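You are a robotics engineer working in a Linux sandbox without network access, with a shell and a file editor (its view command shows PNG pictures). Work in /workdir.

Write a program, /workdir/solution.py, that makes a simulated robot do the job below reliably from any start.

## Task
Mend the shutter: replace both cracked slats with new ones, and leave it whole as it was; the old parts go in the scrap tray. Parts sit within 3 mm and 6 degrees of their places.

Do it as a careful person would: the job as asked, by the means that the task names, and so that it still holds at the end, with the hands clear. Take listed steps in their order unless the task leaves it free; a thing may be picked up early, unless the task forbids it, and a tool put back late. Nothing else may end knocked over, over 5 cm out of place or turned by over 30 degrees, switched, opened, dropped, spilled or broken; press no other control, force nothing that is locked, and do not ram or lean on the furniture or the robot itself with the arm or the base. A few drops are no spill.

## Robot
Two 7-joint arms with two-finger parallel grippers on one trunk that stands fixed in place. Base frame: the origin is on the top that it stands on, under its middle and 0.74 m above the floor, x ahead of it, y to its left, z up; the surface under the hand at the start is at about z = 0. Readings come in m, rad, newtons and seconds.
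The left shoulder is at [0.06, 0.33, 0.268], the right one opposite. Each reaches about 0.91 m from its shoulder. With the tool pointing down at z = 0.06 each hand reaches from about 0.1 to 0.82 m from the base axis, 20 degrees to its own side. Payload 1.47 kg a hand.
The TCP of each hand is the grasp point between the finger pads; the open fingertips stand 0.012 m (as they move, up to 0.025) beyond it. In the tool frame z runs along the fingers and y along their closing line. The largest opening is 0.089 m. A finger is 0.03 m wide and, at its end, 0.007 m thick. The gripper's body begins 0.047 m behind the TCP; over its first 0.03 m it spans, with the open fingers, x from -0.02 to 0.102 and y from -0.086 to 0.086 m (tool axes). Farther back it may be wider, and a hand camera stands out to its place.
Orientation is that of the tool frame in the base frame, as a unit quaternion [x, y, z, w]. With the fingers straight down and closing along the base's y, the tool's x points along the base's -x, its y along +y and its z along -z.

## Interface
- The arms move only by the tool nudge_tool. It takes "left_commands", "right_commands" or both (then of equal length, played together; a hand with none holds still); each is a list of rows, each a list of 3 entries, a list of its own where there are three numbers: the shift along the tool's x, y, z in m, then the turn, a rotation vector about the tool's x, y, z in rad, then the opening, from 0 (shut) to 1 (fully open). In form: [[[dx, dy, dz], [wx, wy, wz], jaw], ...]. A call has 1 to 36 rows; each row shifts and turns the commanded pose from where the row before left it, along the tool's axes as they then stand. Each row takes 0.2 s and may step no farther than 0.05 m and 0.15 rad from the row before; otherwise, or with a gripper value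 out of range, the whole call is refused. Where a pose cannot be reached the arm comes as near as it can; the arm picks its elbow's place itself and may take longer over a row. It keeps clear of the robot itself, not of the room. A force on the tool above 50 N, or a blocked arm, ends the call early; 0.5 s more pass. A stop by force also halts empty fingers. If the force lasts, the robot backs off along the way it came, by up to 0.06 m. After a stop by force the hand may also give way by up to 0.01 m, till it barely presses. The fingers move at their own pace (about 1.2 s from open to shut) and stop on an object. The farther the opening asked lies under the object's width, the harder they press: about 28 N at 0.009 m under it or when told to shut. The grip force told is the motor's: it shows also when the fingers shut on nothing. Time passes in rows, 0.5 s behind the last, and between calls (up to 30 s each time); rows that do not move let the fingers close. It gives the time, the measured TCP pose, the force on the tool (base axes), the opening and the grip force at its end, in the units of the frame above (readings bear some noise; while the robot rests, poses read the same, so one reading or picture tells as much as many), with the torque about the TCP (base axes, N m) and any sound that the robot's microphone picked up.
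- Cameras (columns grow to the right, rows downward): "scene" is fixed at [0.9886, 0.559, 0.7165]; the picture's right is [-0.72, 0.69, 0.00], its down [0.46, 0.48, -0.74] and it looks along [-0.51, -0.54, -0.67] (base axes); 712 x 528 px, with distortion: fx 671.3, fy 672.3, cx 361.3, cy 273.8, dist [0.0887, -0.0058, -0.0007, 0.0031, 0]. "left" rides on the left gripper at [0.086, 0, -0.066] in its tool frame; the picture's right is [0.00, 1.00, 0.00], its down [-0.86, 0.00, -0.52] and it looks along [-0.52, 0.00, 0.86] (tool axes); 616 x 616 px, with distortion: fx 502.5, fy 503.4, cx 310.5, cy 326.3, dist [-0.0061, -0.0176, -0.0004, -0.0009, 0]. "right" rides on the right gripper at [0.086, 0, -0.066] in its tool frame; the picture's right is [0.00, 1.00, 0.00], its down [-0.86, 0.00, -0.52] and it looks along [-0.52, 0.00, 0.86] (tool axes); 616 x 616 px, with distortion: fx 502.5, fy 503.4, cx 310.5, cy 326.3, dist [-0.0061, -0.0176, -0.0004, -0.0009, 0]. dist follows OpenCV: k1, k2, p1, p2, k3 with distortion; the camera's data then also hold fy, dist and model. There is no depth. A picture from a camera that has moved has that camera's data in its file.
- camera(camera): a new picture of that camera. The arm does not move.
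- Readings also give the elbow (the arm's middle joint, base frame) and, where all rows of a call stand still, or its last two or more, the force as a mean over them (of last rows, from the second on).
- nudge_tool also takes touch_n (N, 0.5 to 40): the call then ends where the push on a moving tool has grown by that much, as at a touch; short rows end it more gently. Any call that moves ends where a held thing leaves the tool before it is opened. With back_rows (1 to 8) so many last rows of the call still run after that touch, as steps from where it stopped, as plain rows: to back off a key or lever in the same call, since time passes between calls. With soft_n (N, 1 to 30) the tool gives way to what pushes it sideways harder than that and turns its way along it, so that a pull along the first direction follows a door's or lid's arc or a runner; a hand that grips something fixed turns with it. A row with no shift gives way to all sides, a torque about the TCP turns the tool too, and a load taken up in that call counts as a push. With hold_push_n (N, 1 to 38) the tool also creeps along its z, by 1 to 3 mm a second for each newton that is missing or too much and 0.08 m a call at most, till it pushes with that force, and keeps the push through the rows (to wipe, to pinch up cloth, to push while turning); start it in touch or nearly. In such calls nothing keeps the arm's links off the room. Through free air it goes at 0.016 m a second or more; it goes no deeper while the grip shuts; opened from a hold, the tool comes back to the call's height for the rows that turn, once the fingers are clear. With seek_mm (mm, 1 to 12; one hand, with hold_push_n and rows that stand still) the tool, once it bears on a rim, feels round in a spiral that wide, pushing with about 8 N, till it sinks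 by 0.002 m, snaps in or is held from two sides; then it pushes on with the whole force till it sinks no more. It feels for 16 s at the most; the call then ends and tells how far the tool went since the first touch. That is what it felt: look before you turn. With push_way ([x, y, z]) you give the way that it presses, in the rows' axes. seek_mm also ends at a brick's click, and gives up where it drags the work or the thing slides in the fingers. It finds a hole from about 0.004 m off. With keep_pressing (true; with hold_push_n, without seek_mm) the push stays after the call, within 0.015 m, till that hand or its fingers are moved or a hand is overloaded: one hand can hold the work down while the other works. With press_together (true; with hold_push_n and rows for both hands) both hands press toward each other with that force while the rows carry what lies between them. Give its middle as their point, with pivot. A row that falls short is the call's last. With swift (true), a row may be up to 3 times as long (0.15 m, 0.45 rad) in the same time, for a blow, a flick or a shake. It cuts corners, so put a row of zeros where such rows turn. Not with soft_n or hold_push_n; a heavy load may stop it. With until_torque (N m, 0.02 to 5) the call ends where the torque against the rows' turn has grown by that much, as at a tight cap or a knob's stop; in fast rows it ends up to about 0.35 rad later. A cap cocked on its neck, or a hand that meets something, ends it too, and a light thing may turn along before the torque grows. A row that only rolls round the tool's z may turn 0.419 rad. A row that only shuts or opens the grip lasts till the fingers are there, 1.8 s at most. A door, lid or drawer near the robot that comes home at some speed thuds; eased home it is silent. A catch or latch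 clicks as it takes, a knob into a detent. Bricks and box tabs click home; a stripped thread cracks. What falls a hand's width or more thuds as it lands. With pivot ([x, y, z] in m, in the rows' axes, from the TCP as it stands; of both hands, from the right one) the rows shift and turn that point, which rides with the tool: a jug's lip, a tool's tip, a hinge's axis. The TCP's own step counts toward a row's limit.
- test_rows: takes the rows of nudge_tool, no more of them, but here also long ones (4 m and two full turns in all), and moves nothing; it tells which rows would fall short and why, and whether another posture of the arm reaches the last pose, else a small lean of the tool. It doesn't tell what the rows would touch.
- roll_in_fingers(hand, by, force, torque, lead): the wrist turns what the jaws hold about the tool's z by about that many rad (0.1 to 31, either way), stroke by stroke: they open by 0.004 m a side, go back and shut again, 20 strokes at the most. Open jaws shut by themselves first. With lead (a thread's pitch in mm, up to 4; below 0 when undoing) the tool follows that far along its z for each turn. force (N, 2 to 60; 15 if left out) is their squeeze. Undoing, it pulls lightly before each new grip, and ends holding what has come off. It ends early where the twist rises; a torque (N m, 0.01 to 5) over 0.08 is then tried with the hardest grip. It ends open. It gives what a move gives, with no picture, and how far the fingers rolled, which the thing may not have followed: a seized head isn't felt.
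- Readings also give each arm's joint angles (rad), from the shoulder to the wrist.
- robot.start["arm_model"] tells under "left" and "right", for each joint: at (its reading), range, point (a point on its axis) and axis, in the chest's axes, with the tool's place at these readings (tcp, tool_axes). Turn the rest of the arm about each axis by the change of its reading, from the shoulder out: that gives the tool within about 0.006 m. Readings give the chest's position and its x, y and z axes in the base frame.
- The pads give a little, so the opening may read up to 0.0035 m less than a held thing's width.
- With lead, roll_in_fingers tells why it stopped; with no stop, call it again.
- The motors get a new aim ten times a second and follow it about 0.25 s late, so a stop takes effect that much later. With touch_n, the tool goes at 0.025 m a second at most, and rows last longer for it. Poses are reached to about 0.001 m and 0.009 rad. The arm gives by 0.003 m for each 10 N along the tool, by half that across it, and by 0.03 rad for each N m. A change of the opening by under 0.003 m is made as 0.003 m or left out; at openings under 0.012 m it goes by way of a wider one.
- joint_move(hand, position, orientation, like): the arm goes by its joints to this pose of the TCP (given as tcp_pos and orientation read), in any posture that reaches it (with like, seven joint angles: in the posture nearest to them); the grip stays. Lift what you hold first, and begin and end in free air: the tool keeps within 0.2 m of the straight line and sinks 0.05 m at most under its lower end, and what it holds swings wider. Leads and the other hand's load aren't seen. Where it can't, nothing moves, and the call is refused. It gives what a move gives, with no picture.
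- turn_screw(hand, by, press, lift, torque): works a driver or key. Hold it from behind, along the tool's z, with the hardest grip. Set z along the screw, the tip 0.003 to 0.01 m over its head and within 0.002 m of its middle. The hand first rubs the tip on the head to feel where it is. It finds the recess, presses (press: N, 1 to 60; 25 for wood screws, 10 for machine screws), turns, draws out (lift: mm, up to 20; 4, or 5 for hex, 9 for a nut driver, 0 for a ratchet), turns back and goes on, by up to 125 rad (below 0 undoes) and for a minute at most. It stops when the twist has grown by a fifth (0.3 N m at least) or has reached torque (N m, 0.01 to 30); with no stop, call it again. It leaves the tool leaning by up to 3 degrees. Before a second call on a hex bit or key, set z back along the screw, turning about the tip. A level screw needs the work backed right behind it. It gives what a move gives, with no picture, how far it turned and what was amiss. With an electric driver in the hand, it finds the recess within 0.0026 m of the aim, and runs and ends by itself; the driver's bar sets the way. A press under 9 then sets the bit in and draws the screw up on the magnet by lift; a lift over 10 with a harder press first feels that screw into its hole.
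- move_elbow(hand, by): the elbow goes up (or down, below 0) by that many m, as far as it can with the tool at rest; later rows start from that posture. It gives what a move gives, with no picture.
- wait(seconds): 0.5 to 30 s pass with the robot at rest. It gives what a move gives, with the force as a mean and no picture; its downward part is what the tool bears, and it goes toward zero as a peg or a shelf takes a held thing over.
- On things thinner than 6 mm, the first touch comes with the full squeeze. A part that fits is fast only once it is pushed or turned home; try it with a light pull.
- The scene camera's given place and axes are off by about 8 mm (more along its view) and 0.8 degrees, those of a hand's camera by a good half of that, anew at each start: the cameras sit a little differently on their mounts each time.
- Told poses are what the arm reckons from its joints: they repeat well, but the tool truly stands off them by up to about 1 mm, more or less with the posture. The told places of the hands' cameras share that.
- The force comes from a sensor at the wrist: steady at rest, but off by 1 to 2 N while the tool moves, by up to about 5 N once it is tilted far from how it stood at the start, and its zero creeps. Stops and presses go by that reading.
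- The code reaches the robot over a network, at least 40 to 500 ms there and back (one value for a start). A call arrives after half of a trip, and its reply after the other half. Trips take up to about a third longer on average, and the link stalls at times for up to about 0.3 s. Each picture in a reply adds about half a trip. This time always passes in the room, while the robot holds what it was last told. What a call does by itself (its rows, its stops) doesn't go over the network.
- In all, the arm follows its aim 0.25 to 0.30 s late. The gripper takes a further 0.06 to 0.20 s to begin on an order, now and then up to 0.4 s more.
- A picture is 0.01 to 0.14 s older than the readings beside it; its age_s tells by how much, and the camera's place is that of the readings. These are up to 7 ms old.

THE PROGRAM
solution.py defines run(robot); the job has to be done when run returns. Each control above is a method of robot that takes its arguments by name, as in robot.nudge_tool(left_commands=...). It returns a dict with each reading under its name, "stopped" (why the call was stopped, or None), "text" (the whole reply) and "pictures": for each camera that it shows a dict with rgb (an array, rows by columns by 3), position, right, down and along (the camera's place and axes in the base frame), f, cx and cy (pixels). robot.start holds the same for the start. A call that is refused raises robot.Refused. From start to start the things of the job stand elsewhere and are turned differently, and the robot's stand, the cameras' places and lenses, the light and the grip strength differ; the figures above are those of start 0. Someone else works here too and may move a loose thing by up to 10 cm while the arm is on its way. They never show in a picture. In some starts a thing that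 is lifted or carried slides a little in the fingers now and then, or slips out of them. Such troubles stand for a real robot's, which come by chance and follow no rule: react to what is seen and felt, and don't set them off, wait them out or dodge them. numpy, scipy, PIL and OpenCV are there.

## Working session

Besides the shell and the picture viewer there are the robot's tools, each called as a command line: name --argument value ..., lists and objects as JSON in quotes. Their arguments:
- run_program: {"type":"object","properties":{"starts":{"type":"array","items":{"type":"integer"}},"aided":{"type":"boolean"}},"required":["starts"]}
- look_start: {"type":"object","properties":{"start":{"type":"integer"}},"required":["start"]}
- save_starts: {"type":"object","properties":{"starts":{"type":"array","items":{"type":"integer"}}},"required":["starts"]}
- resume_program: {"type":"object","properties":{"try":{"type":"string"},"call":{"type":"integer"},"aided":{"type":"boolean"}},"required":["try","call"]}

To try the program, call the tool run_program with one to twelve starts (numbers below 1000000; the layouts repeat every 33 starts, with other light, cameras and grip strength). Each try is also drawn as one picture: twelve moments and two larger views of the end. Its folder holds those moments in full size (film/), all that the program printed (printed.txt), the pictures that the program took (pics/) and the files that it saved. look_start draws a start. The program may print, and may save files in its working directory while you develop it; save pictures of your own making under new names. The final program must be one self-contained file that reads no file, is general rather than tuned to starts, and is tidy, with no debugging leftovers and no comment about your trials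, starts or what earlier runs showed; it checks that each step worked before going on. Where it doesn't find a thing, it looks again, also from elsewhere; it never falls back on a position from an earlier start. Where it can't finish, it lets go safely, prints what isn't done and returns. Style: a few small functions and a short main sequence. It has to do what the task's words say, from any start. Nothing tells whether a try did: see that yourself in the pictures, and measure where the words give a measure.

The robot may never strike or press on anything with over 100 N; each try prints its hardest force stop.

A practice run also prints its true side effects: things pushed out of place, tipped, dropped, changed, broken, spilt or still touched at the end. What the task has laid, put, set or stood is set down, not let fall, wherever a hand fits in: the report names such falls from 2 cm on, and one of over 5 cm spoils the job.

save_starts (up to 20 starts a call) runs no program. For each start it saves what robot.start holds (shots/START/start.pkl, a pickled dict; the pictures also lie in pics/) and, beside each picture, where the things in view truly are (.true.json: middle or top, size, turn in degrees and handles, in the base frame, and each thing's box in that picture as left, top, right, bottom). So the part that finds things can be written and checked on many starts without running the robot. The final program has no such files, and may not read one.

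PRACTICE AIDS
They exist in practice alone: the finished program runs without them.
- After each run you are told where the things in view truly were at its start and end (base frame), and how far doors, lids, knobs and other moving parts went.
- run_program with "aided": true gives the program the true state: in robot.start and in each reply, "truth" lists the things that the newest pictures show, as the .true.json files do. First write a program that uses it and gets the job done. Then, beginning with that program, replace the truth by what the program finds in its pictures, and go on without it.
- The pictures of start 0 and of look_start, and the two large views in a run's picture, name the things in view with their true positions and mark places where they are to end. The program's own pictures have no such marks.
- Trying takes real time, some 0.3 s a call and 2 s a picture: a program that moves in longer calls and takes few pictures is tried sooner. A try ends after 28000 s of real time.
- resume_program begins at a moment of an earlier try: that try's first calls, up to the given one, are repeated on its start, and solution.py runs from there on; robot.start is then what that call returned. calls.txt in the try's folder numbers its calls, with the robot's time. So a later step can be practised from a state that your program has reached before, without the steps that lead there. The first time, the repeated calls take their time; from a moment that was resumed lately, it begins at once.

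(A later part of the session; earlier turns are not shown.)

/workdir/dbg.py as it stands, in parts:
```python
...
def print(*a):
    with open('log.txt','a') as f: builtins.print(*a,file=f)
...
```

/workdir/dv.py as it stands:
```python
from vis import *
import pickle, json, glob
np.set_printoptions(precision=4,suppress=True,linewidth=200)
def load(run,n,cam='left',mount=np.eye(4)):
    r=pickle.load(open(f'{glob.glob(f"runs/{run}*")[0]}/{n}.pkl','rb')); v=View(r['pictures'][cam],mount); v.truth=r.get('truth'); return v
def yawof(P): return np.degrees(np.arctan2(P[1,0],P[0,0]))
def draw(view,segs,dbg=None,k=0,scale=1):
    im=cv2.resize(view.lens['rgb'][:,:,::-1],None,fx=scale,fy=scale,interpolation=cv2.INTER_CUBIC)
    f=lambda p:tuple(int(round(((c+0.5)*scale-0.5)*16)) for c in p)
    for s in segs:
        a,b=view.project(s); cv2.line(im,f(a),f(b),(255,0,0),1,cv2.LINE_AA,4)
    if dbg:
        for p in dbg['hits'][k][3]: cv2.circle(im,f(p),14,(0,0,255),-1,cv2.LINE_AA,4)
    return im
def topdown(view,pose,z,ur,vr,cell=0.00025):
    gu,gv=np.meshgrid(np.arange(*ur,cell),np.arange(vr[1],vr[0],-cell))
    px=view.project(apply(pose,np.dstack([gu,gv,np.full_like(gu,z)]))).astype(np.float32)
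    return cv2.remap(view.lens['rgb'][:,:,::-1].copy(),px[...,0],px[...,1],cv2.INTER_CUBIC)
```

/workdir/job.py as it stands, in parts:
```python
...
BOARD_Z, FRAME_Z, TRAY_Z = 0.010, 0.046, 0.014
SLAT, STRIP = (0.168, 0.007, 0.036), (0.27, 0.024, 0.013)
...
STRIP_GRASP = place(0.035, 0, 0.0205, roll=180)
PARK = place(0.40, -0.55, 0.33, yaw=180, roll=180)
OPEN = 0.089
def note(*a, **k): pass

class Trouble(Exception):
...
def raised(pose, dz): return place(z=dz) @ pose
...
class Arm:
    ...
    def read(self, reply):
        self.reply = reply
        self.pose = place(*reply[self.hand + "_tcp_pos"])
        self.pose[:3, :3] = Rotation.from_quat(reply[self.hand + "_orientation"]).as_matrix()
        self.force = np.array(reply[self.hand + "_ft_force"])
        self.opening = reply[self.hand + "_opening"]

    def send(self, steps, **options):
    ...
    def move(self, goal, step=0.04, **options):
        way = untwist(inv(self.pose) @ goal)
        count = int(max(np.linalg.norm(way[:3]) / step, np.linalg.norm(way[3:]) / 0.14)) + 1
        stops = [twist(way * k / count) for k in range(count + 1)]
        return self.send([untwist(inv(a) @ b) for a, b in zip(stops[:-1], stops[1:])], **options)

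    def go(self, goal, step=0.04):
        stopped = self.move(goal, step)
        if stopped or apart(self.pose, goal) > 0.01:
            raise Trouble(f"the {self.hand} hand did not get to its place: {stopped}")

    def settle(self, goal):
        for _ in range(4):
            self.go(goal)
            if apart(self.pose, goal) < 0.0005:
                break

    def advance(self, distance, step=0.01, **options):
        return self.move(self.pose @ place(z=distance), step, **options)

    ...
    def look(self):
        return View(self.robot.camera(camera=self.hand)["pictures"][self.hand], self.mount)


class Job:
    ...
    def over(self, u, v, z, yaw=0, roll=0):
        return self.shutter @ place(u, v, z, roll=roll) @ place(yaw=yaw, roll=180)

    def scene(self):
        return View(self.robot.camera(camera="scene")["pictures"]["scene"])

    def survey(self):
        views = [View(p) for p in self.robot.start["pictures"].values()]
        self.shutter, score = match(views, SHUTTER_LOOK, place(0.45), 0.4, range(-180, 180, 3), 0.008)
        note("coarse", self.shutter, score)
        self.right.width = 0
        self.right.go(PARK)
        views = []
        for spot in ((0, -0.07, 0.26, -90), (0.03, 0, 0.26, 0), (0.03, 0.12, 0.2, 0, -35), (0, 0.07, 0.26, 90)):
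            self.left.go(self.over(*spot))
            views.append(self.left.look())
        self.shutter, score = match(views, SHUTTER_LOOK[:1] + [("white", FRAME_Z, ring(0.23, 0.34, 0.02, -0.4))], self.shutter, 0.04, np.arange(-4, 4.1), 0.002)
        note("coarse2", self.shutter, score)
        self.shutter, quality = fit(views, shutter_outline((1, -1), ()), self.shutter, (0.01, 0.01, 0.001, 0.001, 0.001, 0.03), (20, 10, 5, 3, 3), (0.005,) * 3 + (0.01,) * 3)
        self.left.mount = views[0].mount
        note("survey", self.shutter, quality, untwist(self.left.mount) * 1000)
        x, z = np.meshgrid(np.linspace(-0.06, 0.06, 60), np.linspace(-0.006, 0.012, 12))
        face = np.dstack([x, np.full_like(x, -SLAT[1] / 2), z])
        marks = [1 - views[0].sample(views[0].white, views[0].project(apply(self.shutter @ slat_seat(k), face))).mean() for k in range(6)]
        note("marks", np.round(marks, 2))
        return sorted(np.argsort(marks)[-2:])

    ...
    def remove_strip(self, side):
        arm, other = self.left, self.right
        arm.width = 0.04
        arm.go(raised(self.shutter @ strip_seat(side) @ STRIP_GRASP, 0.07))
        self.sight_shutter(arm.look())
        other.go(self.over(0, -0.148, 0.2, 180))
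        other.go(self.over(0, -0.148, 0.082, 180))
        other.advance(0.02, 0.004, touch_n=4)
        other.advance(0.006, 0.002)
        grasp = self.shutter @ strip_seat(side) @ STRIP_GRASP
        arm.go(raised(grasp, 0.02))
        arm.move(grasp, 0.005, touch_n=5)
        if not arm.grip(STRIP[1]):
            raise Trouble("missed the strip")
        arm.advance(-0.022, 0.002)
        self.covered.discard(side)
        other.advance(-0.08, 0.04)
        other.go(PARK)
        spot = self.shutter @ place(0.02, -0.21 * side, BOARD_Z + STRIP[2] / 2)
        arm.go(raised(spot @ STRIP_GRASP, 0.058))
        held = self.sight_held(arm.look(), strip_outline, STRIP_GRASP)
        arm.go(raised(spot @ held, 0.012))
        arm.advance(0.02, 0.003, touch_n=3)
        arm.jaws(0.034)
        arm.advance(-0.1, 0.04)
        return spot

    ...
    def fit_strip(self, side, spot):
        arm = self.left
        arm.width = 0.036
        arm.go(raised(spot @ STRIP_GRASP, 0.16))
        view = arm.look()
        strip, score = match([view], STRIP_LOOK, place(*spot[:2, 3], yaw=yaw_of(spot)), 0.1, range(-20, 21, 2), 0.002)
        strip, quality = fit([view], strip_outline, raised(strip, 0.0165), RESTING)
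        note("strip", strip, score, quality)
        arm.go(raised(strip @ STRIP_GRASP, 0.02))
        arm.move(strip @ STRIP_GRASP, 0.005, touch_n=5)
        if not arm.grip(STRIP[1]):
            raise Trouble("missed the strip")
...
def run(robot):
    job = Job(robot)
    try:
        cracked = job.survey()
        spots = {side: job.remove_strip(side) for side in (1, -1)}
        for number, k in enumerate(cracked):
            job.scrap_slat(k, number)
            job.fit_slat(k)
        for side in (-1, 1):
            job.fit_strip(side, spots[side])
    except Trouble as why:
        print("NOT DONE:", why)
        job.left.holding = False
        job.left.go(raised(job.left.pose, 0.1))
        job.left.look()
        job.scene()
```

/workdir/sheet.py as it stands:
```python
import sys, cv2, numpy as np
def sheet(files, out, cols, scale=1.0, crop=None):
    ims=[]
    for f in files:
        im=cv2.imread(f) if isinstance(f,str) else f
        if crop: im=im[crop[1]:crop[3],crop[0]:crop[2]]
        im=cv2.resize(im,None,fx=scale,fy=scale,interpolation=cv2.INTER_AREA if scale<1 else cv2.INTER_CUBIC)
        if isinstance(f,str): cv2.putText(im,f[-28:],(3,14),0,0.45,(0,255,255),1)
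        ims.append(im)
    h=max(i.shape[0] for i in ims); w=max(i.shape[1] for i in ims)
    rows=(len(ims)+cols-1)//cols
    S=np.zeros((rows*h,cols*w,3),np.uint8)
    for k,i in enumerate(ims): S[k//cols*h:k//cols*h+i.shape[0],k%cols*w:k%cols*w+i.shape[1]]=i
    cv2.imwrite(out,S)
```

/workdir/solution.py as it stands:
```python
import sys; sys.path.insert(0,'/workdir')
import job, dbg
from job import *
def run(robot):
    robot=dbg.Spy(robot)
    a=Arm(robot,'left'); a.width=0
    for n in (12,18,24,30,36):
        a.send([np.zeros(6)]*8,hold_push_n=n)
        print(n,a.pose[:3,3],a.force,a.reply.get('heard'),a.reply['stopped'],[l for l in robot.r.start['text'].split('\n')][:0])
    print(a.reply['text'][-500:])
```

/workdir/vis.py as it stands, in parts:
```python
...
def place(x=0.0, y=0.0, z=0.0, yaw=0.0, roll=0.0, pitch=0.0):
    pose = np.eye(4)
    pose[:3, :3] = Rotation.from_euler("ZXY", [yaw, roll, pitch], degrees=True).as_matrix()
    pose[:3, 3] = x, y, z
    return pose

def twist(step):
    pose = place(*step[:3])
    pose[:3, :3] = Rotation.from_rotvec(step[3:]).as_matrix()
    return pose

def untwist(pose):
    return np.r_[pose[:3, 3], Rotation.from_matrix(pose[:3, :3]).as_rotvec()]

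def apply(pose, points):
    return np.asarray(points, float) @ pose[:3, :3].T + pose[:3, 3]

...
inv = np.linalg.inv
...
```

View /workdir/v/a.png

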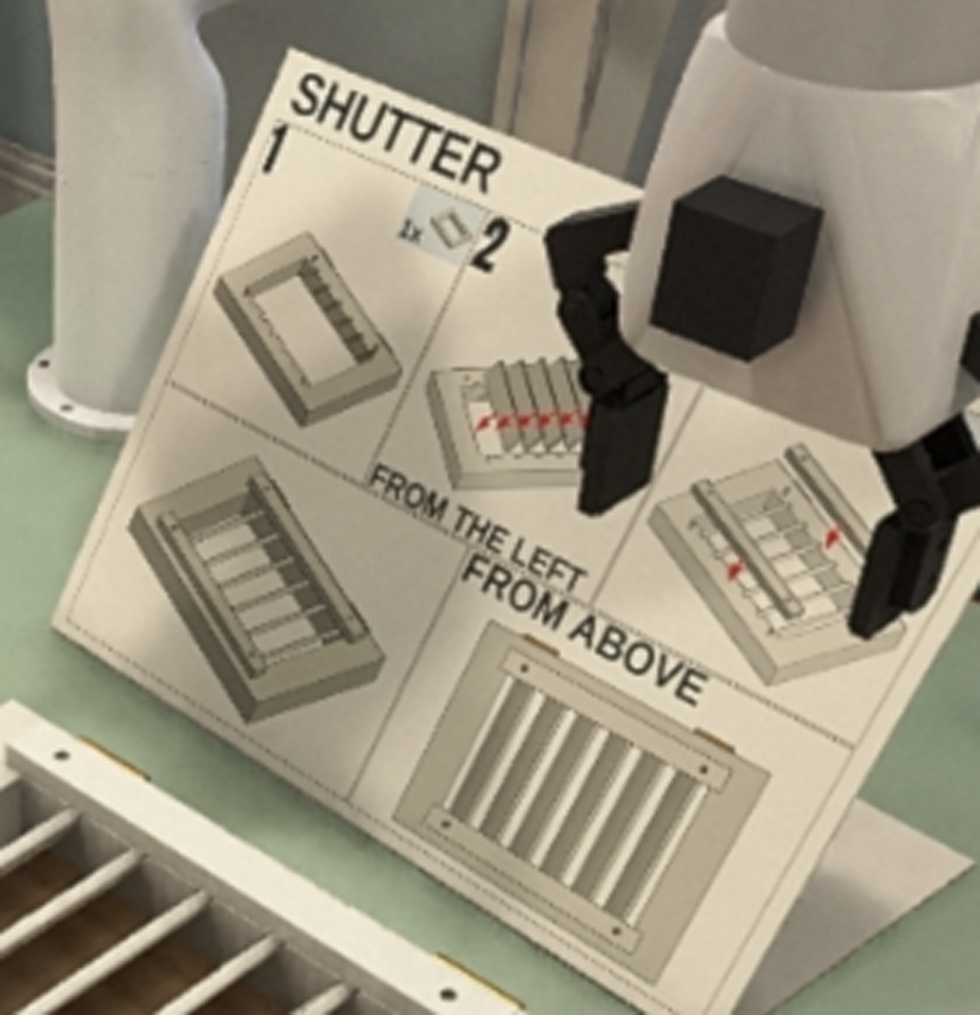

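```bash
cd /workdir && cat > kin.py <<'EOF'
from vis import *
import pickle, json
np.set_printoptions(precision=3,suppress=True,linewidth=200)
def start(n): return pickle.load(open(f'shots/{n}/start.pkl','rb'))
S0=start(0)
def fk(hand,q,S=S0,points=False):
    m=S['arm_model'][hand]; T=np.eye(4); pts=[]
    for a,p,ax,x in zip(m['at'],m['point'],m['axis'],q):
        pts.append(apply(T,p))
        T=T@place(*p)@twist(np.r_[0,0,0,np.array(ax)*(x-a)])@place(*-np.array(p))
    tool=place(*m['tcp']); tool[:3,:3]=np.array(m['tool_axes']).T
    C=place(*S['chest position'])
    if points: return apply(C,pts)
    return C@T@tool
def ik(hand,goal,like):
    lo,hi=np.array(S0['arm_model'][hand]['range']).T
    f=lambda q:np.r_[untwist(inv(goal)@fk(hand,q))*[1,1,1,.3,.3,.3]*1000,(q-like)*0.3]
    r=least_squares(f,np.clip(like,lo+.01,hi-.01),bounds=(lo,hi))
    return r.x,np.linalg.norm(r.fun[:6])
def truth(n): return json.load(open(f'shots/{n}/pics/000_scene.true.json'))['things']
if __name__=='__main__':
    for n in range(33):
        s=start(n); T=truth(n)
        fr=[t for t in T if t['name']=='shutter frame'][0]
        other=[(t['name'],t['centre'],t['size']) for t in T if 'centre' in t and not any(k in t['name'] for k in('shutter','slat','strip','scrap')) and t['centre'][2]>-0.02]
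        print(n,fr['centre'][:2],fr['yaw'],'L',np.round(s['left_joint angles'],1),'R',np.round(s['right_joint angles'],1),np.round(s['right_elbow'],2),other)
EOF
python kin.py
```

```text
0 [0.483, 0.06] 90.0 L [ 1.2 -0.7 -0.7  2.2 -0.4  1.5 -2.5] R [ 1.4 -0.5 -0.9  2.1 -0.4  1.4 -2.4] [ 0.09 -0.44  0.55] []
1 [0.482, 0.01] 90.0 L [ 1.1 -0.4 -0.4  2.  -0.2  1.5 -2.4] R [ 0.9 -0.3 -0.2  2.1 -0.1  1.4 -2.5] [ 0.04 -0.38  0.56] []
2 [0.483, 0.01] 90.0 L [ 1.1 -0.4 -0.4  2.1 -0.2  1.4 -2.4] R [ 1.5 -0.3 -0.9  2.1 -0.3  1.2 -2.5] [ 0.09 -0.39  0.56] []
3 [0.483, 0.01] 90.0 L [ 1.1 -0.4 -0.4  2.2 -0.2  1.3 -2.4] R [ 1.  -0.4 -0.3  2.  -0.1  1.5 -2.4] [ 0.03 -0.4   0.56] []
4 [0.483, 0.01] 90.0 L [ 1.1 -0.5 -0.4  2.2 -0.2  1.4 -2.4] R [ 1.  -0.4 -0.4  2.  -0.1  1.5 -2.4] [ 0.05 -0.39  0.56] []
5 [0.483, 0.06] 90.0 L [ 1.  -0.5 -0.3  2.2 -0.2  1.4 -2.5] R [ 0.8 -0.3 -0.1  2.  -0.   1.4 -2.5] [ 0.04 -0.36  0.56] []
6 [0.483, 0.06] 90.0 L [ 1.1 -0.6 -0.4  2.2 -0.2  1.5 -2.4] R [ 1.  -0.4 -0.3  2.  -0.1  1.5 -2.4] [ 0.04 -0.39  0.56] []
7 [0.483, 0.06] 90.0 L [ 1.1 -0.5 -0.4  2.1 -0.2  1.5 -2.4] R [ 0.7 -0.1 -0.2  2.1 -0.   1.2 -2.6] [ 0.08 -0.33  0.56] []
8 [0.483, 0.06] 90.0 L [ 0.7 -0.4 -0.3  2.2 -0.1  1.3 -2.7] R [ 1.  -0.4 -0.4  2.  -0.1  1.5 -2.4] [ 0.04 -0.4   0.55] []
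9 [0.454, 0.055] 45.0 L [ 0.9 -0.5 -0.5  2.1 -0.2  1.5 -2.6] R [ 0.4  0.5 -0.6  1.4  0.3  1.3  3. ] [ 0.24 -0.28  0.5 ] []
10 [0.483, 0.16] 90.0 L [ 1.2 -0.8 -0.7  2.1 -0.4  1.7 -2.5] R [ 0.5  0.1  0.2  1.5 -0.   1.5 -2.4] [ 0.14 -0.28  0.55] []
11 [0.454, -0.016] 45.0 L [ 0.8 -0.3 -0.1  2.  -0.   1.4 -2.5] R [ 1.1 -0.6 -0.4  2.1 -0.2  1.6 -2.4] [ 0.02 -0.45  0.54] []
12 [0.482, 0.06] 90.0 L [ 0.9 -0.6 -0.3  2.2 -0.2  1.6 -2.5] R [ 0.9 -0.4 -0.3  2.2 -0.1  1.3 -2.5] [ 0.04 -0.38  0.56] []
13 [0.483, 0.06] 90.0 L [ 1.2 -0.3 -0.8  2.  -0.2  1.4 -2.6] R [ 1.1 -0.4 -0.4  2.  -0.1  1.4 -2.4] [ 0.05 -0.39  0.56] []
14 [0.482, 0.06] 90.0 L [ 1.1 -0.6 -0.4  2.2 -0.3  1.5 -2.4] R [ 0.8 -0.3 -0.1  2.1 -0.   1.3 -2.5] [ 0.05 -0.35  0.56] []
15 [0.384, 0.055] 45.0 L [ 1.8 -0.5 -1.7  2.  -0.5  1.2 -2.8] R [-0.8  0.9  1.3  1.4 -0.8  1.5 -2.7] [ 0.26 -0.46  0.44] [('washing tub', [0.523, 0.643, 0.05], [0.19, 0.33, 0.1])]
16 [0.483, 0.06] 90.0 L [ 1.4 -0.8 -0.8  2.2 -0.5  1.5 -2.3] R [ 0.6 -0.1 -0.   2.  -0.   1.2 -2.6] [ 0.08 -0.32  0.57] []
17 [0.455, 0.054] 45.0 L [ 0.8 -0.5 -0.5  2.3 -0.2  1.3 -2.7] R [ 0.9 -0.3 -0.3  2.1 -0.1  1.4 -2.4] [ 0.04 -0.38  0.56] []
18 [0.483, 0.06] 90.0 L [ 1.1 -0.5 -0.4  2.1 -0.2  1.5 -2.4] R [ 1.1 -0.4 -0.4  2.1 -0.2  1.4 -2.4] [ 0.05 -0.4   0.56] []
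19 [0.483, 0.06] 90.0 L [ 0.9 -0.6 -0.3  2.1 -0.2  1.6 -2.5] R [ 1.1 -0.4 -0.4  2.2 -0.2  1.4 -2.4] [ 0.05 -0.41  0.56] []
20 [0.483, 0.11] 90.0 L [ 1.2 -0.7 -0.5  2.2 -0.3  1.6 -2.3] R [ 0.6 -0.2  0.1  1.9  0.   1.4 -2.4] [ 0.06 -0.33  0.57] []
21 [0.455, -0.016] 45.0 L [ 0.8 -0.4 -0.2  2.1 -0.1  1.4 -2.5] R [ 1.6 -0.6 -1.1  2.1 -0.5  1.4 -2.4] [ 0.11 -0.48  0.52] []
22 [0.454, 0.055] 45.0 L [ 1.1 -0.6 -0.4  2.1 -0.2  1.5 -2.4] R [ 1.9 -0.9 -1.5  1.9 -0.9  1.4 -2.5] [ 0.17 -0.53  0.46] []
23 [0.482, 0.06] 90.0 L [ 0.7 -0.3 -0.3  2.1 -0.1  1.3 -2.7] R [ 0.9 -0.3 -0.2  2.1 -0.1  1.3 -2.5] [ 0.04 -0.37  0.56] []
24 [0.482, 0.06] 90.0 L [ 0.9 -0.5 -0.3  2.2 -0.2  1.4 -2.5] R [ 0.9 -0.2 -0.4  2.1 -0.1  1.2 -2.6] [ 0.08 -0.34  0.56] []
25 [0.483, 0.01] 90.0 L [ 1.  -0.5 -0.4  2.2 -0.2  1.4 -2.4] R [ 0.8 -0.3 -0.2  2.1 -0.1  1.4 -2.5] [ 0.03 -0.37  0.56] []
26 [0.454, 0.055] 45.0 L [ 1.2 -0.3 -0.7  2.1 -0.2  1.3 -2.5] R [ 1.8 -0.7 -1.4  1.8 -0.7  1.5 -2.6] [ 0.16 -0.5   0.49] []
27 [0.454, 0.055] 45.0 L [ 0.8 -0.5 -0.5  2.3 -0.2  1.4 -2.7] R [-1.7 -1.2  0.9  2.1  0.9  1.9  2.3] [ 0.13 -0.08  0.4 ] []
28 [0.483, 0.01] 90.0 L [ 1.1 -0.5 -0.4  2.2 -0.2  1.4 -2.4] R [ 1.4 -0.4 -0.9  2.2 -0.3  1.2 -2.4] [ 0.09 -0.42  0.55] []
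29 [0.483, 0.01] 90.0 L [ 0.7 -0.3 -0.3  2.1 -0.1  1.3 -2.7] R [ 1.1 -0.4 -0.4  2.2 -0.2  1.4 -2.4] [ 0.04 -0.41  0.56] []
30 [0.433, 0.01] 90.0 L [ 0.7 -0.4 -0.3  2.3 -0.1  1.2 -2.7] R [ 1.1 -0.6 -0.4  2.2 -0.2  1.5 -2.4] [ 0.02 -0.45  0.54] []
31 [0.483, 0.06] 90.0 L [ 1.4 -0.5 -0.9  2.2 -0.4  1.3 -2.5] R [ 1.  -0.5 -0.4  2.1 -0.2  1.5 -2.4] [ 0.03 -0.41  0.55] []
32 [0.433, 0.06] 90.0 L [ 1.4 -0.8 -0.8  2.3 -0.6  1.4 -2.3] R [ 0.8 -0.3 -0.2  2.1 -0.1  1.3 -2.5] [ 0.04 -0.36  0.56] []
```

```bash
cd /workdir && python - <<'EOF'
from kin import *
for yaw in (180,135,90):
    print(yaw, ik('right',place(0.38,-0.52,0.33,yaw=yaw,roll=180),np.array([1.0,-0.6,-0.6,2,-0.4,1.5,-2.3])))
print(ik('left',place(0.45,0.15,0.3,yaw=0,roll=180),np.array([0.75,0.13,-0.55,2.0,0.08,1.03,0.16])))
import re
s=open('job.py').read()
s=s.replace('''PARK = place(0.40, -0.55, 0.33, yaw=180, roll=180)''','''PARK = place(0.38, -0.50, 0.33, yaw=135, roll=180)
POSTURE = {"left": (0.75, -0.1, -0.4, 2.0, 0.0, 1.2, 0.2), "right": (0.6, -0.6, -0.6, 2.0, -0.4, 1.5, -2.3)}''')
s=s.replace('''    def settle(self''','''    def unwind(self, goal):
        self.read(self.robot.joint_move(hand=self.hand, position=goal[:3, 3].tolist(), like=list(POSTURE[self.hand]),
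                                        orientation=Rotation.from_matrix(goal[:3, :3]).as_quat().tolist()))
        note(self.hand, self.reply[self.hand + "_joint angles"], self.reply[self.hand + "_elbow"])

    def settle(self''')
s=s.replace('''        self.right.go(PARK)
        views = []''','''        self.right.unwind(PARK)
        self.left.unwind(self.over(0.03, 0.07, 0.3))
        views = []''')
s=s.replace('''spot = self.shutter @ place(0.02, -0.21 * side, BOARD_Z + STRIP[2] / 2)''','''spot = self.shutter @ (place(0.155, 0, yaw=90) if side > 0 else place(0.02, 0.21)) @ place(z=BOARD_Z + STRIP[2] / 2)''')
s=s.replace('''        arm.go(raised(spot @ STRIP_GRASP, 0.16))''','''        arm.go(raised(spot @ STRIP_GRASP, 0.12))''')
s=s.replace('''        for _ in range(4):
            arm.advance(0.002)
        arm.advance(-0.008)
        arm.advance(-0.0015)
        arm.look()
''','''        if short[2] > 0.005:
            raise Trouble("strip jammed")
        arm.send(np.zeros((8, 6)), hold_push_n=26)
        note("strip home", untwist(inv(seat) @ arm.pose @ inv(held)) * 1000)
        arm.send(np.zeros((8, 6)), hold_push_n=1)
''')
s=s.replace('''        job.left.go(raised(job.left.pose, 0.1))
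        job.left.look()
        job.scene()''','''        job.left.move(raised(job.left.pose, 0.1))
        job.left.look()
        job.scene()''')
open('job.py','w').write(s)
open('solution.py','w').write('''import sys; sys.path.insert(0,'/workdir')
import job, dbg
job.note=dbg.note
def run(robot):
    job.run(dbg.Spy(robot))
''')
EOF
cp solution.py devsolution.py
```

```text
180 (array([ 0.911, -0.879, -0.933,  2.054, -0.672,  1.681, -3.029]), np.float64(0.0003137777875425144))
135 (array([ 0.731, -0.719, -0.891,  2.074, -0.537,  1.571, -2.375]), np.float64(0.00011250862860278255))
90 (array([ 0.546, -0.595, -0.807,  2.088, -0.418,  1.499, -1.706]), np.float64(0.00027517102566732753))
(array([ 0.823, -0.181, -0.358,  2.015, -0.065,  1.297,  0.488]), np.float64(0.0002653539433998287))
```

run_program --starts '[9,15,27]' --aided true

```text
start 9: the program ran to its end; ended at 51 s after 28 calls; force stops 0; side effects: none; picture: runs/009_start9/film.png
truly, at the start (base frame, m): shutter slat middle [0.385, -0.018, 0.03], turned 45.0 degrees; shutter slat middle [0.414, 0.011, 0.03], turned 45.0 degrees; shutter slat middle [0.654, 0.237, 0.032], turned 141.0 degrees; shutter slat middle [0.696, 0.279, 0.032], turned 141.0 degrees; shutter slat middle [0.499, 0.096, 0.03], turned 45.0 degrees; shutter slat middle [0.527, 0.124, 0.03], turned 45.0 degrees; cover strip middle [0.519, -0.01, 0.053], turned 45.0 degrees; cover strip middle [0.393, 0.116, 0.053], turned 45.0 degrees; cracked slat middle [0.442, 0.039, 0.03], turned 45.0 degrees; cracked slat middle [0.47, 0.067, 0.03], turned 45.0 degrees; scrap tray top [0.244, -0.173, 0.014], turned 45.0 degrees; shutter leaflet middle [0.299, 0.32, 0.133], turned 51.0 degrees; shutter frame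 middle [0.454, 0.055, 0.033], turned 45.0 degrees; shutter work board middle [0.47, 0.039, 0.014], turned 45.0 degrees
truly, at the end (base frame, m): shutter slat middle [0.386, -0.017, 0.03], turned 45.0 degrees; shutter slat middle [0.414, 0.011, 0.03], turned 45.0 degrees; shutter slat middle [0.654, 0.237, 0.032], turned 142.0 degrees; shutter slat middle [0.697, 0.279, 0.032], turned 142.0 degrees; shutter slat middle [0.499, 0.096, 0.03], turned 45.0 degrees; shutter slat middle [0.527, 0.124, 0.03], turned 45.0 degrees; cover strip middle [0.566, -0.057, 0.017], turned 44.0 degrees; cover strip middle [0.393, 0.116, 0.053], turned 45.0 degrees; cracked slat middle [0.442, 0.039, 0.03], turned 45.0 degrees; cracked slat middle [0.471, 0.067, 0.03], turned 45.0 degrees; shutter work board middle [0.47, 0.039, 0.014], turned 45.0 degrees; shutter frame middle [0.455, 0.055, 0.033], turned 45.0 degrees; scrap tray middle [0.244, -0.173, 0.023], turned 45.0 degrees; shutter leaflet middle [0.299, 0.32, 0.133], turned 51.0 degrees
NOT DONE: the part left the fingers

start 15: the program ran to its end; ended at 124 s after 80 calls; force stops 0; side effects: shutter slat4 is still touched; picture: runs/009_start15/film.png
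truly, at the start (base frame, m): shutter slat middle [0.315, -0.018, 0.03], turned 45.0 degrees; shutter slat middle [0.343, 0.011, 0.03], turned 45.0 degrees; shutter slat middle [0.583, 0.237, 0.032], turned 141.0 degrees; shutter slat middle [0.626, 0.279, 0.032], turned 141.0 degrees; shutter slat middle [0.428, 0.096, 0.03], turned 45.0 degrees; shutter slat middle [0.456, 0.124, 0.03], turned 45.0 degrees; cover strip middle [0.448, -0.01, 0.053], turned 45.0 degrees; cover strip middle [0.322, 0.116, 0.053], turned 45.0 degrees; cracked slat middle [0.371, 0.039, 0.03], turned 45.0 degrees; cracked slat middle [0.4, 0.067, 0.03], turned 45.0 degrees; scrap tray top [0.173, -0.173, 0.014], turned 45.0 degrees; shutter leaflet middle [0.256, 0.296, 0.133], turned 45.0 degrees; washing tub middle [0.523, 0.643, 0.05], turned 45.0 degrees; shutter frame middle [0.384, 0.055, 0.033], turned 45.0 degrees; shutter work board middle [0.4, 0.039, 0.014], turned 45.0 degrees
truly, at the end (base frame, m): shutter slat middle [0.315, -0.017, 0.03], turned 45.0 degrees; shutter slat middle [0.343, 0.011, 0.03], turned 45.0 degrees; shutter slat middle [0.583, 0.237, 0.032], turned 147.0 degrees; shutter slat middle [0.385, 0.055, 0.161], turned 42.0 degrees; shutter slat middle [0.428, 0.096, 0.03], turned 45.0 degrees; shutter slat middle [0.456, 0.125, 0.03], turned 45.0 degrees; cover strip middle [0.495, -0.057, 0.017], turned 45.0 degrees; cover strip middle [0.548, 0.189, 0.017], turned -45.0 degrees; cracked slat middle [0.144, -0.194, 0.018], turned 48.0 degrees; cracked slat middle [0.4, 0.068, 0.03], turned 45.0 degrees; scrap tray top [0.173, -0.174, 0.014], turned 45.0 degrees; shutter frame middle [0.384, 0.056, 0.033], turned 45.0 degrees; shutter work board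 middle [0.4, 0.039, 0.014], turned 45.0 degrees; shutter leaflet middle [0.256, 0.296, 0.133], turned 45.0 degrees; scrap tray middle [0.173, -0.174, 0.023], turned 45.0 degrees
NOT DONE: slat jammed

start 27: the program ran to its end; ended at 212 s after 152 calls; force stops 0; side effects: none; picture: runs/009_start27/film.png
truly, at the start (base frame, m): shutter slat middle [0.385, -0.018, 0.03], turned 45.0 degrees; shutter slat middle [0.414, 0.011, 0.03], turned 45.0 degrees; shutter slat middle [0.654, 0.237, 0.032], turned 141.0 degrees; shutter slat middle [0.697, 0.279, 0.032], turned 141.0 degrees; shutter slat middle [0.499, 0.096, 0.03], turned 45.0 degrees; shutter slat middle [0.527, 0.124, 0.03], turned 45.0 degrees; cover strip middle [0.519, -0.01, 0.053], turned 45.0 degrees; cover strip middle [0.393, 0.116, 0.053], turned 45.0 degrees; cracked slat middle [0.442, 0.039, 0.03], turned 45.0 degrees; cracked slat middle [0.47, 0.067, 0.03], turned 45.0 degrees; scrap tray top [0.244, -0.173, 0.014], turned 45.0 degrees; shutter leaflet middle [0.292, 0.313, 0.133], turned 41.0 degrees; shutter frame middle [0.454, 0.055, 0.033], turned 45.0 degrees; shutter work board middle [0.47, 0.039, 0.014], turned 45.0 degrees; scrap tray middle [0.244, -0.173, 0.023], turned 45.0 degrees
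truly, at the end (base frame, m): shutter slat middle [0.386, -0.018, 0.029], turned 45.0 degrees; shutter slat middle [0.415, 0.011, 0.029], turned 45.0 degrees; shutter slat middle [0.471, 0.067, 0.029], turned 45.0 degrees; shutter slat middle [0.443, 0.039, 0.029], turned 45.0 degrees; shutter slat middle [0.499, 0.095, 0.029], turned 45.0 degrees; shutter slat middle [0.528, 0.124, 0.029], turned 45.0 degrees; cover strip middle [0.52, -0.01, 0.053], turned 45.0 degrees; cover strip middle [0.394, 0.116, 0.053], turned 45.0 degrees; cracked slat middle [0.216, -0.195, 0.018], turned 47.0 degrees; cracked slat middle [0.249, -0.159, 0.018], turned 47.0 degrees; scrap tray top [0.244, -0.174, 0.014], turned 45.0 degrees; shutter frame middle [0.455, 0.055, 0.033], turned 45.0 degrees; shutter work board middle [0.47, 0.039, 0.014], turned 45.0 degrees; scrap tray middle [0.244, -0.174, 0.023], turned 45.0 degrees; shutter leaflet middle [0.298, 0.308, 0.133], turned 43.0 degrees
```

```bash
cd /workdir; ./lg 009_start9 '.' 150 | sed -n '1,6p;22,50p'; ./lg 009_start15 '.' 170 | tail -42; ./lg 009_start27 'fit_strip|strip|left \[|right \[' 170 | tail -52
```

```text
== /workdir/runs/009_start9
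 # coarse [0.45 0.056 0. ] ypr=[-45. 0. 0.] 0.862
 1 r t=8 survey>unwind p=[0.3798,-0.4997,0.3299] f=[0.2,-0.4,0.2] tq=[0.06,0.03,0.0] o=0.0889 
 # right [0.555,-0.62,-0.766,2.119,-0.417,1.503,-2.433] [-0.039,-0.434,0.5292]
 2 l t=11 survey>unwind p=[0.521,0.0848,0.2999] f=[0.3,0.2,-0.4] tq=[-0.02,0.05,0.0] o=0.0889 
 # left [0.525,0.148,-0.04,1.655,0.009,1.339,-0.3] [0.1431,0.2839,0.5502]
 13 r t=29 remove_strip>go>move p=[0.3509,-0.0527,0.2014] f=[0.5,-0.6,-0.6] tq=[0.1,0.06,0.0] o=0.0 
 14 r t=31 remove_strip>go>move p=[0.3514,-0.0512,0.0819] f=[0.5,-0.1,0.1] tq=[0.01,0.07,-0.01] o=0.0 
 15 r t=33 remove_strip>advance>move p=[0.3514,-0.0511,0.0703] f=[-0.4,-0.8,0.8] tq=[0.07,-0.02,-0.01] o=0.0 STOP TOUCH
 16 r t=34 remove_strip>advance>move p=[0.3514,-0.051,0.0702] f=[-5.1,-5.3,14.6] tq=[-0.06,0.09,-0.02] o=0.0 
 17 l t=36 remove_strip>go>move p=[0.5442,0.0149,0.0938] f=[0.4,0.2,-0.2] tq=[-0.03,0.05,0.01] o=0.0395 
 18 l t=38 remove_strip>move p=[0.5441,0.0138,0.0725] f=[0.1,0.0,0.2] tq=[0.0,0.02,0.01] o=0.0395 
 19 l t=39 remove_strip>grip>jaws p=[0.5432,0.0145,0.0721] f=[-2.1,1.8,0.8] tq=[0.03,0.03,-0.02] o=0.0239 
 20 l t=42 remove_strip>advance>move p=[0.5438,0.0139,0.0946] f=[-0.3,-0.1,-0.1] tq=[0.02,-0.05,0.0] o=0.0239 pop 
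 TRUE cover strip [0.52,-0.01,0.075] yaw 45.0 tilt 0 [0.068,0.082]
 21 r t=44 remove_strip>advance>move p=[0.3511,-0.0514,0.1442] f=[0.3,0.0,-0.2] tq=[0.0,0.04,0.0] o=0.0 
 22 r t=47 remove_strip>go>move p=[0.3791,-0.4993,0.3307] f=[0.7,-0.3,0.6] tq=[0.04,0.1,0.0] o=0.0 
 23 l t=48 remove_strip>go>move p=[0.5907,-0.0323,0.0946] f=[0.0,0.2,-0.3] tq=[-0.01,-0.01,0.0] o=0.0239 
 TRUE cover strip [0.567,-0.057,0.075] yaw 45.0 tilt 0 [0.068,0.082]
 24 PIC left remove_strip>look
 # held [ 0.93 -0.39 0.52 0.17 -0.32 -0.08] 0.913
 25 l t=50 remove_strip>go>move p=[0.5895,-0.0325,0.0472] f=[0.0,-0.1,0.3] tq=[0.01,-0.01,0.0] o=0.0 STOP stopped in row 2 (left hand): the held thing
 TRUE cover strip [0.566,-0.057,0.016] yaw 44.0 tilt 0 [0.01,0.023]
 26 l t=50 move p=[0.5891,-0.0319,0.106] f=[-0.2,0.4,-0.2] tq=[-0.05,-0.02,0.01] o=0.0 STOP stopped in row 2 (left hand): the held thing left the tool
 27 PIC left look
 28 PIC scene scene
 55 l t=95 scrap_slat>go>move p=[0.1647,-0.2021,0.0779] f=[-0.4,0.7,-0.1] tq=[-0.09,-0.07,0.07] o=0.0067 
 TRUE cracked slat [0.142,-0.198,0.059] yaw 48.0 tilt 55 [0.043,0.076]
 56 l t=96 scrap_slat>go>move p=[0.1635,-0.2014,0.0553] f=[-0.4,0.5,0.1] tq=[-0.05,-0.07,0.07] o=0.0067 
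 TRUE cracked slat [0.14,-0.198,0.037] yaw 48.0 tilt 55 [0.02,0.054]
 57 l t=98 scrap_slat>move p=[0.1641,-0.2015,0.0481] f=[-0.4,0.7,0.7] tq=[-0.02,-0.05,0.05] o=0.0072 STOP TOUCH
 TRUE cracked slat [0.141,-0.197,0.03] yaw 48.0 tilt 55 [0.013,0.047]
 58 l t=99 scrap_slat>jaws p=[0.1641,-0.2016,0.0481] f=[-0.3,0.5,0.4] tq=[-0.05,-0.07,0.07] o=0.0179 
 TRUE cracked slat [0.143,-0.196,0.028] yaw 48.0 tilt 45 [0.013,0.043]
 59 l t=100 scrap_slat>advance>move p=[0.1776,-0.1855,0.0771] f=[-0.2,0.5,0.3] tq=[-0.05,-0.05,0.05] o=0.0179 
 TRUE cracked slat [0.144,-0.194,0.018] yaw 48.0 tilt 0 [0.014,0.021]
 60 l t=102 scrap_slat>go>move p=[0.1772,-0.1855,0.1572] f=[-0.1,0.4,0.3] tq=[-0.05,-0.06,0.06] o=0.0179 
 61 PIC left scrap_slat>look
 62 l t=106 fit_slat>go>move p=[0.6262,0.2369,0.2202] f=[-0.1,-0.3,-0.1] tq=[0.03,-0.02,0.0] o=0.0301 
 63 PIC left fit_slat>look
 # slat [0.6259 0.2796 0.0328] ypr=[-45.06 -0.12 -0.09] 0.991 0.923
 64 l t=107 fit_slat>go>move p=[0.6404,0.2666,0.1154] f=[0.0,0.1,0.5] tq=[-0.03,-0.01,0.01] o=0.0301 
 65 PIC left fit_slat>look
 # slat2 [0.626 0.2796 0.0331] ypr=[-45.06 -0.17 -0.07] 1.000
 66 l t=108 fit_slat>go>move p=[0.6398,0.2652,0.0855] f=[-0.3,0.0,0.6] tq=[-0.01,-0.06,0.01] o=0.0301 
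 67 l t=110 fit_slat>move p=[0.64,0.2657,0.0549] f=[0.0,0.1,0.3] tq=[-0.01,0.0,0.01] o=0.0301 
 68 l t=112 fit_slat>grip>jaws p=[0.6399,0.2656,0.0548] f=[0.0,0.1,0.2] tq=[-0.01,-0.01,0.01] o=0.0067 
 69 l t=114 fit_slat>advance>move p=[0.6394,0.2659,0.1053] f=[0.2,0.0,0.0] tq=[0.0,0.02,0.0] o=0.0067 
 TRUE shutter slat [0.626,0.28,0.083] yaw -145.0 tilt 90 [0.065,0.101]
 70 PIC left fit_slat>look
 # held [ 1.11 0.19 1.91 -0.1 -0.3 -0.06] 0.886
 71 l t=116 fit_slat>go>move p=[0.4112,0.0639,0.0959] f=[-0.4,0.6,-0.1] tq=[-0.07,-0.05,0.06] o=0.0067 
 TRUE shutter slat [0.388,0.069,0.078] yaw 44.0 tilt 55 [0.06,0.095]
 72 PIC left fit_slat>look
 # shutter [0.3855 0.0542 0.0002] ypr=[-44.93 0.03 -0.12] 1.000
 # held [-0.3 -0.28 0.64 -0.06 0.64 -0.02] 0.971
 73 l t=118 fit_slat>settle>go>move p=[0.4117,0.0534,0.0836] f=[-0.3,0.3,0.1] tq=[-0.02,-0.08,0.05] o=0.0067 
 TRUE shutter slat [0.389,0.058,0.065] yaw 46.0 tilt 55 [0.047,0.082]
 74 l t=119 fit_slat>settle>go>move p=[0.4106,0.0534,0.0824] f=[-0.3,0.0,-0.2] tq=[0.0,-0.05,0.03] o=0.0067 
 75 l t=120 fit_slat>settle>go>move p=[0.4117,0.0523,0.0833] f=[-0.4,0.3,0.0] tq=[-0.03,-0.07,0.05] o=0.0067 
 76 l t=120 fit_slat>settle>go>move p=[0.4106,0.0528,0.0833] f=[-0.3,0.3,0.2] tq=[-0.03,-0.07,0.05] o=0.0067 
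 77 l t=122 fit_slat>advance>move p=[0.4077,0.0501,0.0778] f=[-0.3,0.4,0.0] tq=[-0.04,-0.07,0.05] o=0.0072 STOP TOUCH
 TRUE shutter slat [0.385,0.055,0.06] yaw 42.0 tilt 55 [0.04,0.079]
 # slat in [-0.4111 -0.6695 38.2495 -5.5548 5.4543 4.4323]
 78 l t=123 move p=[0.4075,0.0503,0.1784] f=[-0.4,0.9,0.2] tq=[-0.08,-0.08,0.1] o=0.0067 
 TRUE shutter slat [0.385,0.055,0.161] yaw 42.0 tilt 55 [0.141,0.18]
 79 PIC left look
 80 PIC scene scene
113 l t=168 fit_strip>go>move p=[0.6452,0.1627,0.1564] f=[-0.2,-0.1,-0.2] tq=[0.02,-0.04,0.0] o=0.0359 
114 PIC left fit_strip>look
 # strip [0.6205 0.1875 0.0155] ypr=[-44.72 -0. -0.02] 0.851 1.000
115 l t=169 fit_strip>go>move p=[0.646,0.1629,0.0565] f=[0.0,0.3,0.1] tq=[-0.05,-0.01,0.0] o=0.0359 
116 l t=171 fit_strip>move p=[0.6447,0.1632,0.0352] f=[-0.2,0.0,0.1] tq=[0.0,-0.03,0.0] o=0.0359 
117 l t=172 fit_strip>grip>jaws p=[0.6448,0.163,0.0356] f=[-0.1,-0.3,0.9] tq=[-0.04,-0.03,0.0] o=0.0241 
118 l t=173 fit_strip>advance>move p=[0.6438,0.1636,0.0948] f=[-0.4,0.0,-0.5] tq=[-0.01,-0.07,0.0] o=0.0241 
 TRUE cover strip [0.618,0.188,0.076] yaw -45.0 tilt 0 [0.069,0.082]
119 PIC left fit_strip>look
120 l t=176 fit_strip>go>move p=[0.4479,0.1116,0.0895] f=[-0.1,0.0,-0.1] tq=[0.01,-0.01,-0.01] o=0.0241 
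 TRUE cover strip [0.423,0.087,0.071] yaw 45.0 tilt 0 [0.064,0.078]
121 PIC left fit_strip>look
122 l t=178 fit_strip>go>move p=[0.419,0.1413,0.0907] f=[-0.2,-0.1,-0.3] tq=[0.02,-0.04,0.0] o=0.0241 
 TRUE cover strip [0.394,0.116,0.072] yaw 45.0 tilt 0 [0.065,0.079]
123 l t=178 fit_strip>settle>go>move p=[0.4196,0.141,0.0845] f=[-0.2,-0.1,-0.3] tq=[0.02,-0.03,0.0] o=0.0241 
 TRUE cover strip [0.394,0.116,0.066] yaw 45.0 tilt 0 [0.059,0.073]
124 l t=179 fit_strip>settle>go>move p=[0.4193,0.1412,0.0835] f=[-0.2,-0.1,-0.5] tq=[0.02,-0.04,0.0] o=0.0241 
125 l t=180 fit_strip>settle>go>move p=[0.4194,0.1421,0.084] f=[-0.2,0.2,-0.2] tq=[-0.02,-0.04,0.0] o=0.0241 
126 l t=181 fit_strip>settle>go>move p=[0.4194,0.1407,0.0841] f=[-0.2,0.0,-0.4] tq=[0.01,-0.04,0.0] o=0.0241 
127 l t=183 fit_strip>advance>move p=[0.4193,0.1408,0.0728] f=[0.1,0.2,1.2] tq=[-0.03,0.01,0.02] o=0.0241 STOP TOUCH
 # strip in [-0.4097 -0.3886 2.0164 0.6456 -0.2546 -2.2454]
128 l t=185 fit_strip p=[0.4195,0.141,0.071] f=[-9.4,6.5,25.3] tq=[0.18,0.29,-0.01] o=0.0241 snap 
 # strip home [-0.0991 -0.3157 0.1592 4.3383 -1.7938 -2.2514]
129 l t=187 fit_strip p=[0.4194,0.141,0.0711] f=[-1.2,0.1,2.7] tq=[0.11,0.02,0.04] o=0.0241 
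130 l t=188 fit_strip>jaws p=[0.4186,0.1408,0.0705] f=[-0.3,0.0,0.2] tq=[0.0,-0.05,0.0] o=0.04 
131 l t=190 fit_strip>advance>move p=[0.4192,0.1415,0.1404] f=[0.0,0.3,-0.2] tq=[-0.03,0.0,0.0] o=0.04 
132 PIC left fit_strip>look
133 l t=192 fit_strip>go>move p=[0.5913,-0.0326,0.1557] f=[-0.2,-0.3,0.3] tq=[0.03,-0.03,-0.01] o=0.0359 
134 PIC left fit_strip>look
 # strip [ 0.5667 -0.0582 0.0158] ypr=[45.4 0. 0.02] 0.870 1.000
135 l t=193 fit_strip>go>move p=[0.5915,-0.0341,0.0572] f=[-0.2,-0.2,0.3] tq=[0.01,-0.04,0.01] o=0.0359 
136 l t=195 fit_strip>move p=[0.5913,-0.0332,0.036] f=[-0.1,-0.1,0.1] tq=[0.01,-0.03,0.0] o=0.0359 
137 l t=196 fit_strip>grip>jaws p=[0.5911,-0.0331,0.0357] f=[-0.1,-0.2,0.0] tq=[0.04,-0.04,-0.01] o=0.0241 
138 l t=197 fit_strip>advance>move p=[0.5903,-0.0319,0.0956] f=[-0.2,0.1,-0.5] tq=[0.01,-0.03,0.0] o=0.0241 
139 PIC left fit_strip>look
140 l t=199 fit_strip>go>move p=[0.5168,0.0442,0.092] f=[0.1,0.2,-0.3] tq=[-0.02,-0.01,-0.01] o=0.0241 
 TRUE cover strip [0.492,0.019,0.073] yaw 45.0 tilt 1 [0.065,0.081]
141 PIC left fit_strip>look
142 l t=200 fit_strip>go>move p=[0.5452,0.0148,0.0911] f=[-0.2,0.2,-0.5] tq=[-0.03,-0.05,0.0] o=0.0241 
143 l t=201 fit_strip>settle>go>move p=[0.5442,0.0156,0.0848] f=[-0.2,0.0,-0.4] tq=[0.01,-0.04,0.0] o=0.0241 
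 TRUE cover strip [0.519,-0.009,0.066] yaw 45.0 tilt 1 [0.058,0.074]
144 l t=201 fit_strip>settle>go>move p=[0.5451,0.0143,0.0847] f=[-0.1,0.0,-0.3] tq=[0.02,-0.04,0.0] o=0.0241 
145 l t=202 fit_strip>settle>go>move p=[0.5452,0.0155,0.0845] f=[0.0,0.0,-0.3] tq=[0.01,-0.02,0.0] o=0.0241 
146 l t=203 fit_strip>settle>go>move p=[0.5451,0.0157,0.0854] f=[-0.1,-0.1,-0.4] tq=[0.02,-0.03,0.0] o=0.0241 
147 l t=205 fit_strip>advance>move p=[0.5454,0.0151,0.0728] f=[-0.3,-0.1,0.5] tq=[0.0,-0.06,0.0] o=0.0241 STOP TOUCH
 # strip in [ 0.3012 -0.47 0.9272 -0.3899 -4.0464 -2.1862]
148 l t=208 fit_strip p=[0.545,0.0148,0.0713] f=[-13.6,7.6,26.3] tq=[0.16,0.13,0.15] o=0.0241 snap 
 # strip home [-0.2108 -0.4357 -0.5431 -2.2387 -3.2829 -2.1818]
149 l t=210 fit_strip p=[0.5449,0.015,0.0714] f=[-0.3,-2.6,2.1] tq=[-0.03,-0.1,0.05] o=0.0241 
150 l t=211 fit_strip>jaws p=[0.5451,0.0163,0.0703] f=[-0.1,0.0,0.3] tq=[0.03,-0.02,-0.01] o=0.04 
151 l t=212 fit_strip>advance>move p=[0.5444,0.0159,0.1407] f=[-0.1,-0.1,0.2] tq=[0.01,-0.02,-0.01] o=0.04 
152 PIC left fit_strip>look
```

```bash
cd /workdir && python -c "
from dv import *
from sheet import sheet
ims=[load('009_start15',f'p{n:03d}').lens['rgb'][:,:,::-1].copy() for n in (70,72,79)]+[load('009_start9',f'p{n:03d}').lens['rgb'][:,:,::-1].copy() for n in (24,27)]+[load('009_start9','p028','scene').lens['rgb'][:,:,::-1].copy()]
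sheet(ims,'v/a.png',3,0.85)
for n in (70,72,79):
    print([t for t in load('009_start15',f'p{n:03d}').truth if t['name']=='shutter slat' and t['centre'][2]>0.05])
"; grep -n "STOP stopped" runs/009_start9/log.txt; sed -n 20,27p runs/009_start9/calls.txt | cut -c1-300
```

```text
[{'name': 'shutter slat', 'centre': [0.626, 0.28, 0.083], 'size': [0.036, 0.168, 0.007], 'yaw': -147.0, 'tilt': 90, 'foot_top_z': [0.065, 0.101]}]
[{'name': 'shutter slat', 'centre': [0.388, 0.069, 0.078], 'size': [0.036, 0.168, 0.007], 'yaw': 44.0, 'tilt': 55, 'foot_top_z': [0.06, 0.095]}]
[{'name': 'shutter slat', 'centre': [0.385, 0.055, 0.161], 'size': [0.036, 0.168, 0.007], 'yaw': 42.0, 'tilt': 55, 'foot_top_z': [0.141, 0.18]}]
36: 25 l t=50 remove_strip>go>move p=[0.5895, -0.0325, 0.0472] f=[0.0, -0.1, 0.3] tq=[0.01, -0.01, 0.0] o=0.0  STOP stopped in row 2 (left hand): the held thing left the tool; the commanded pose is now the measured one
38: 26 l t=50 move p=[0.5891, -0.0319, 0.106] f=[-0.2, 0.4, -0.2] tq=[-0.05, -0.02, 0.01] o=0.0  STOP stopped in row 2 (left hand): the held thing left the tool; the commanded pose is now the measured one
20 42.4 s nudge_tool
21 43.7 s nudge_tool
22 46.9 s nudge_tool
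23 48.2 s nudge_tool
24 48.3 s camera
25 49.5 s nudge_tool
26 50.5 s nudge_tool
27 50.6 s camera
```

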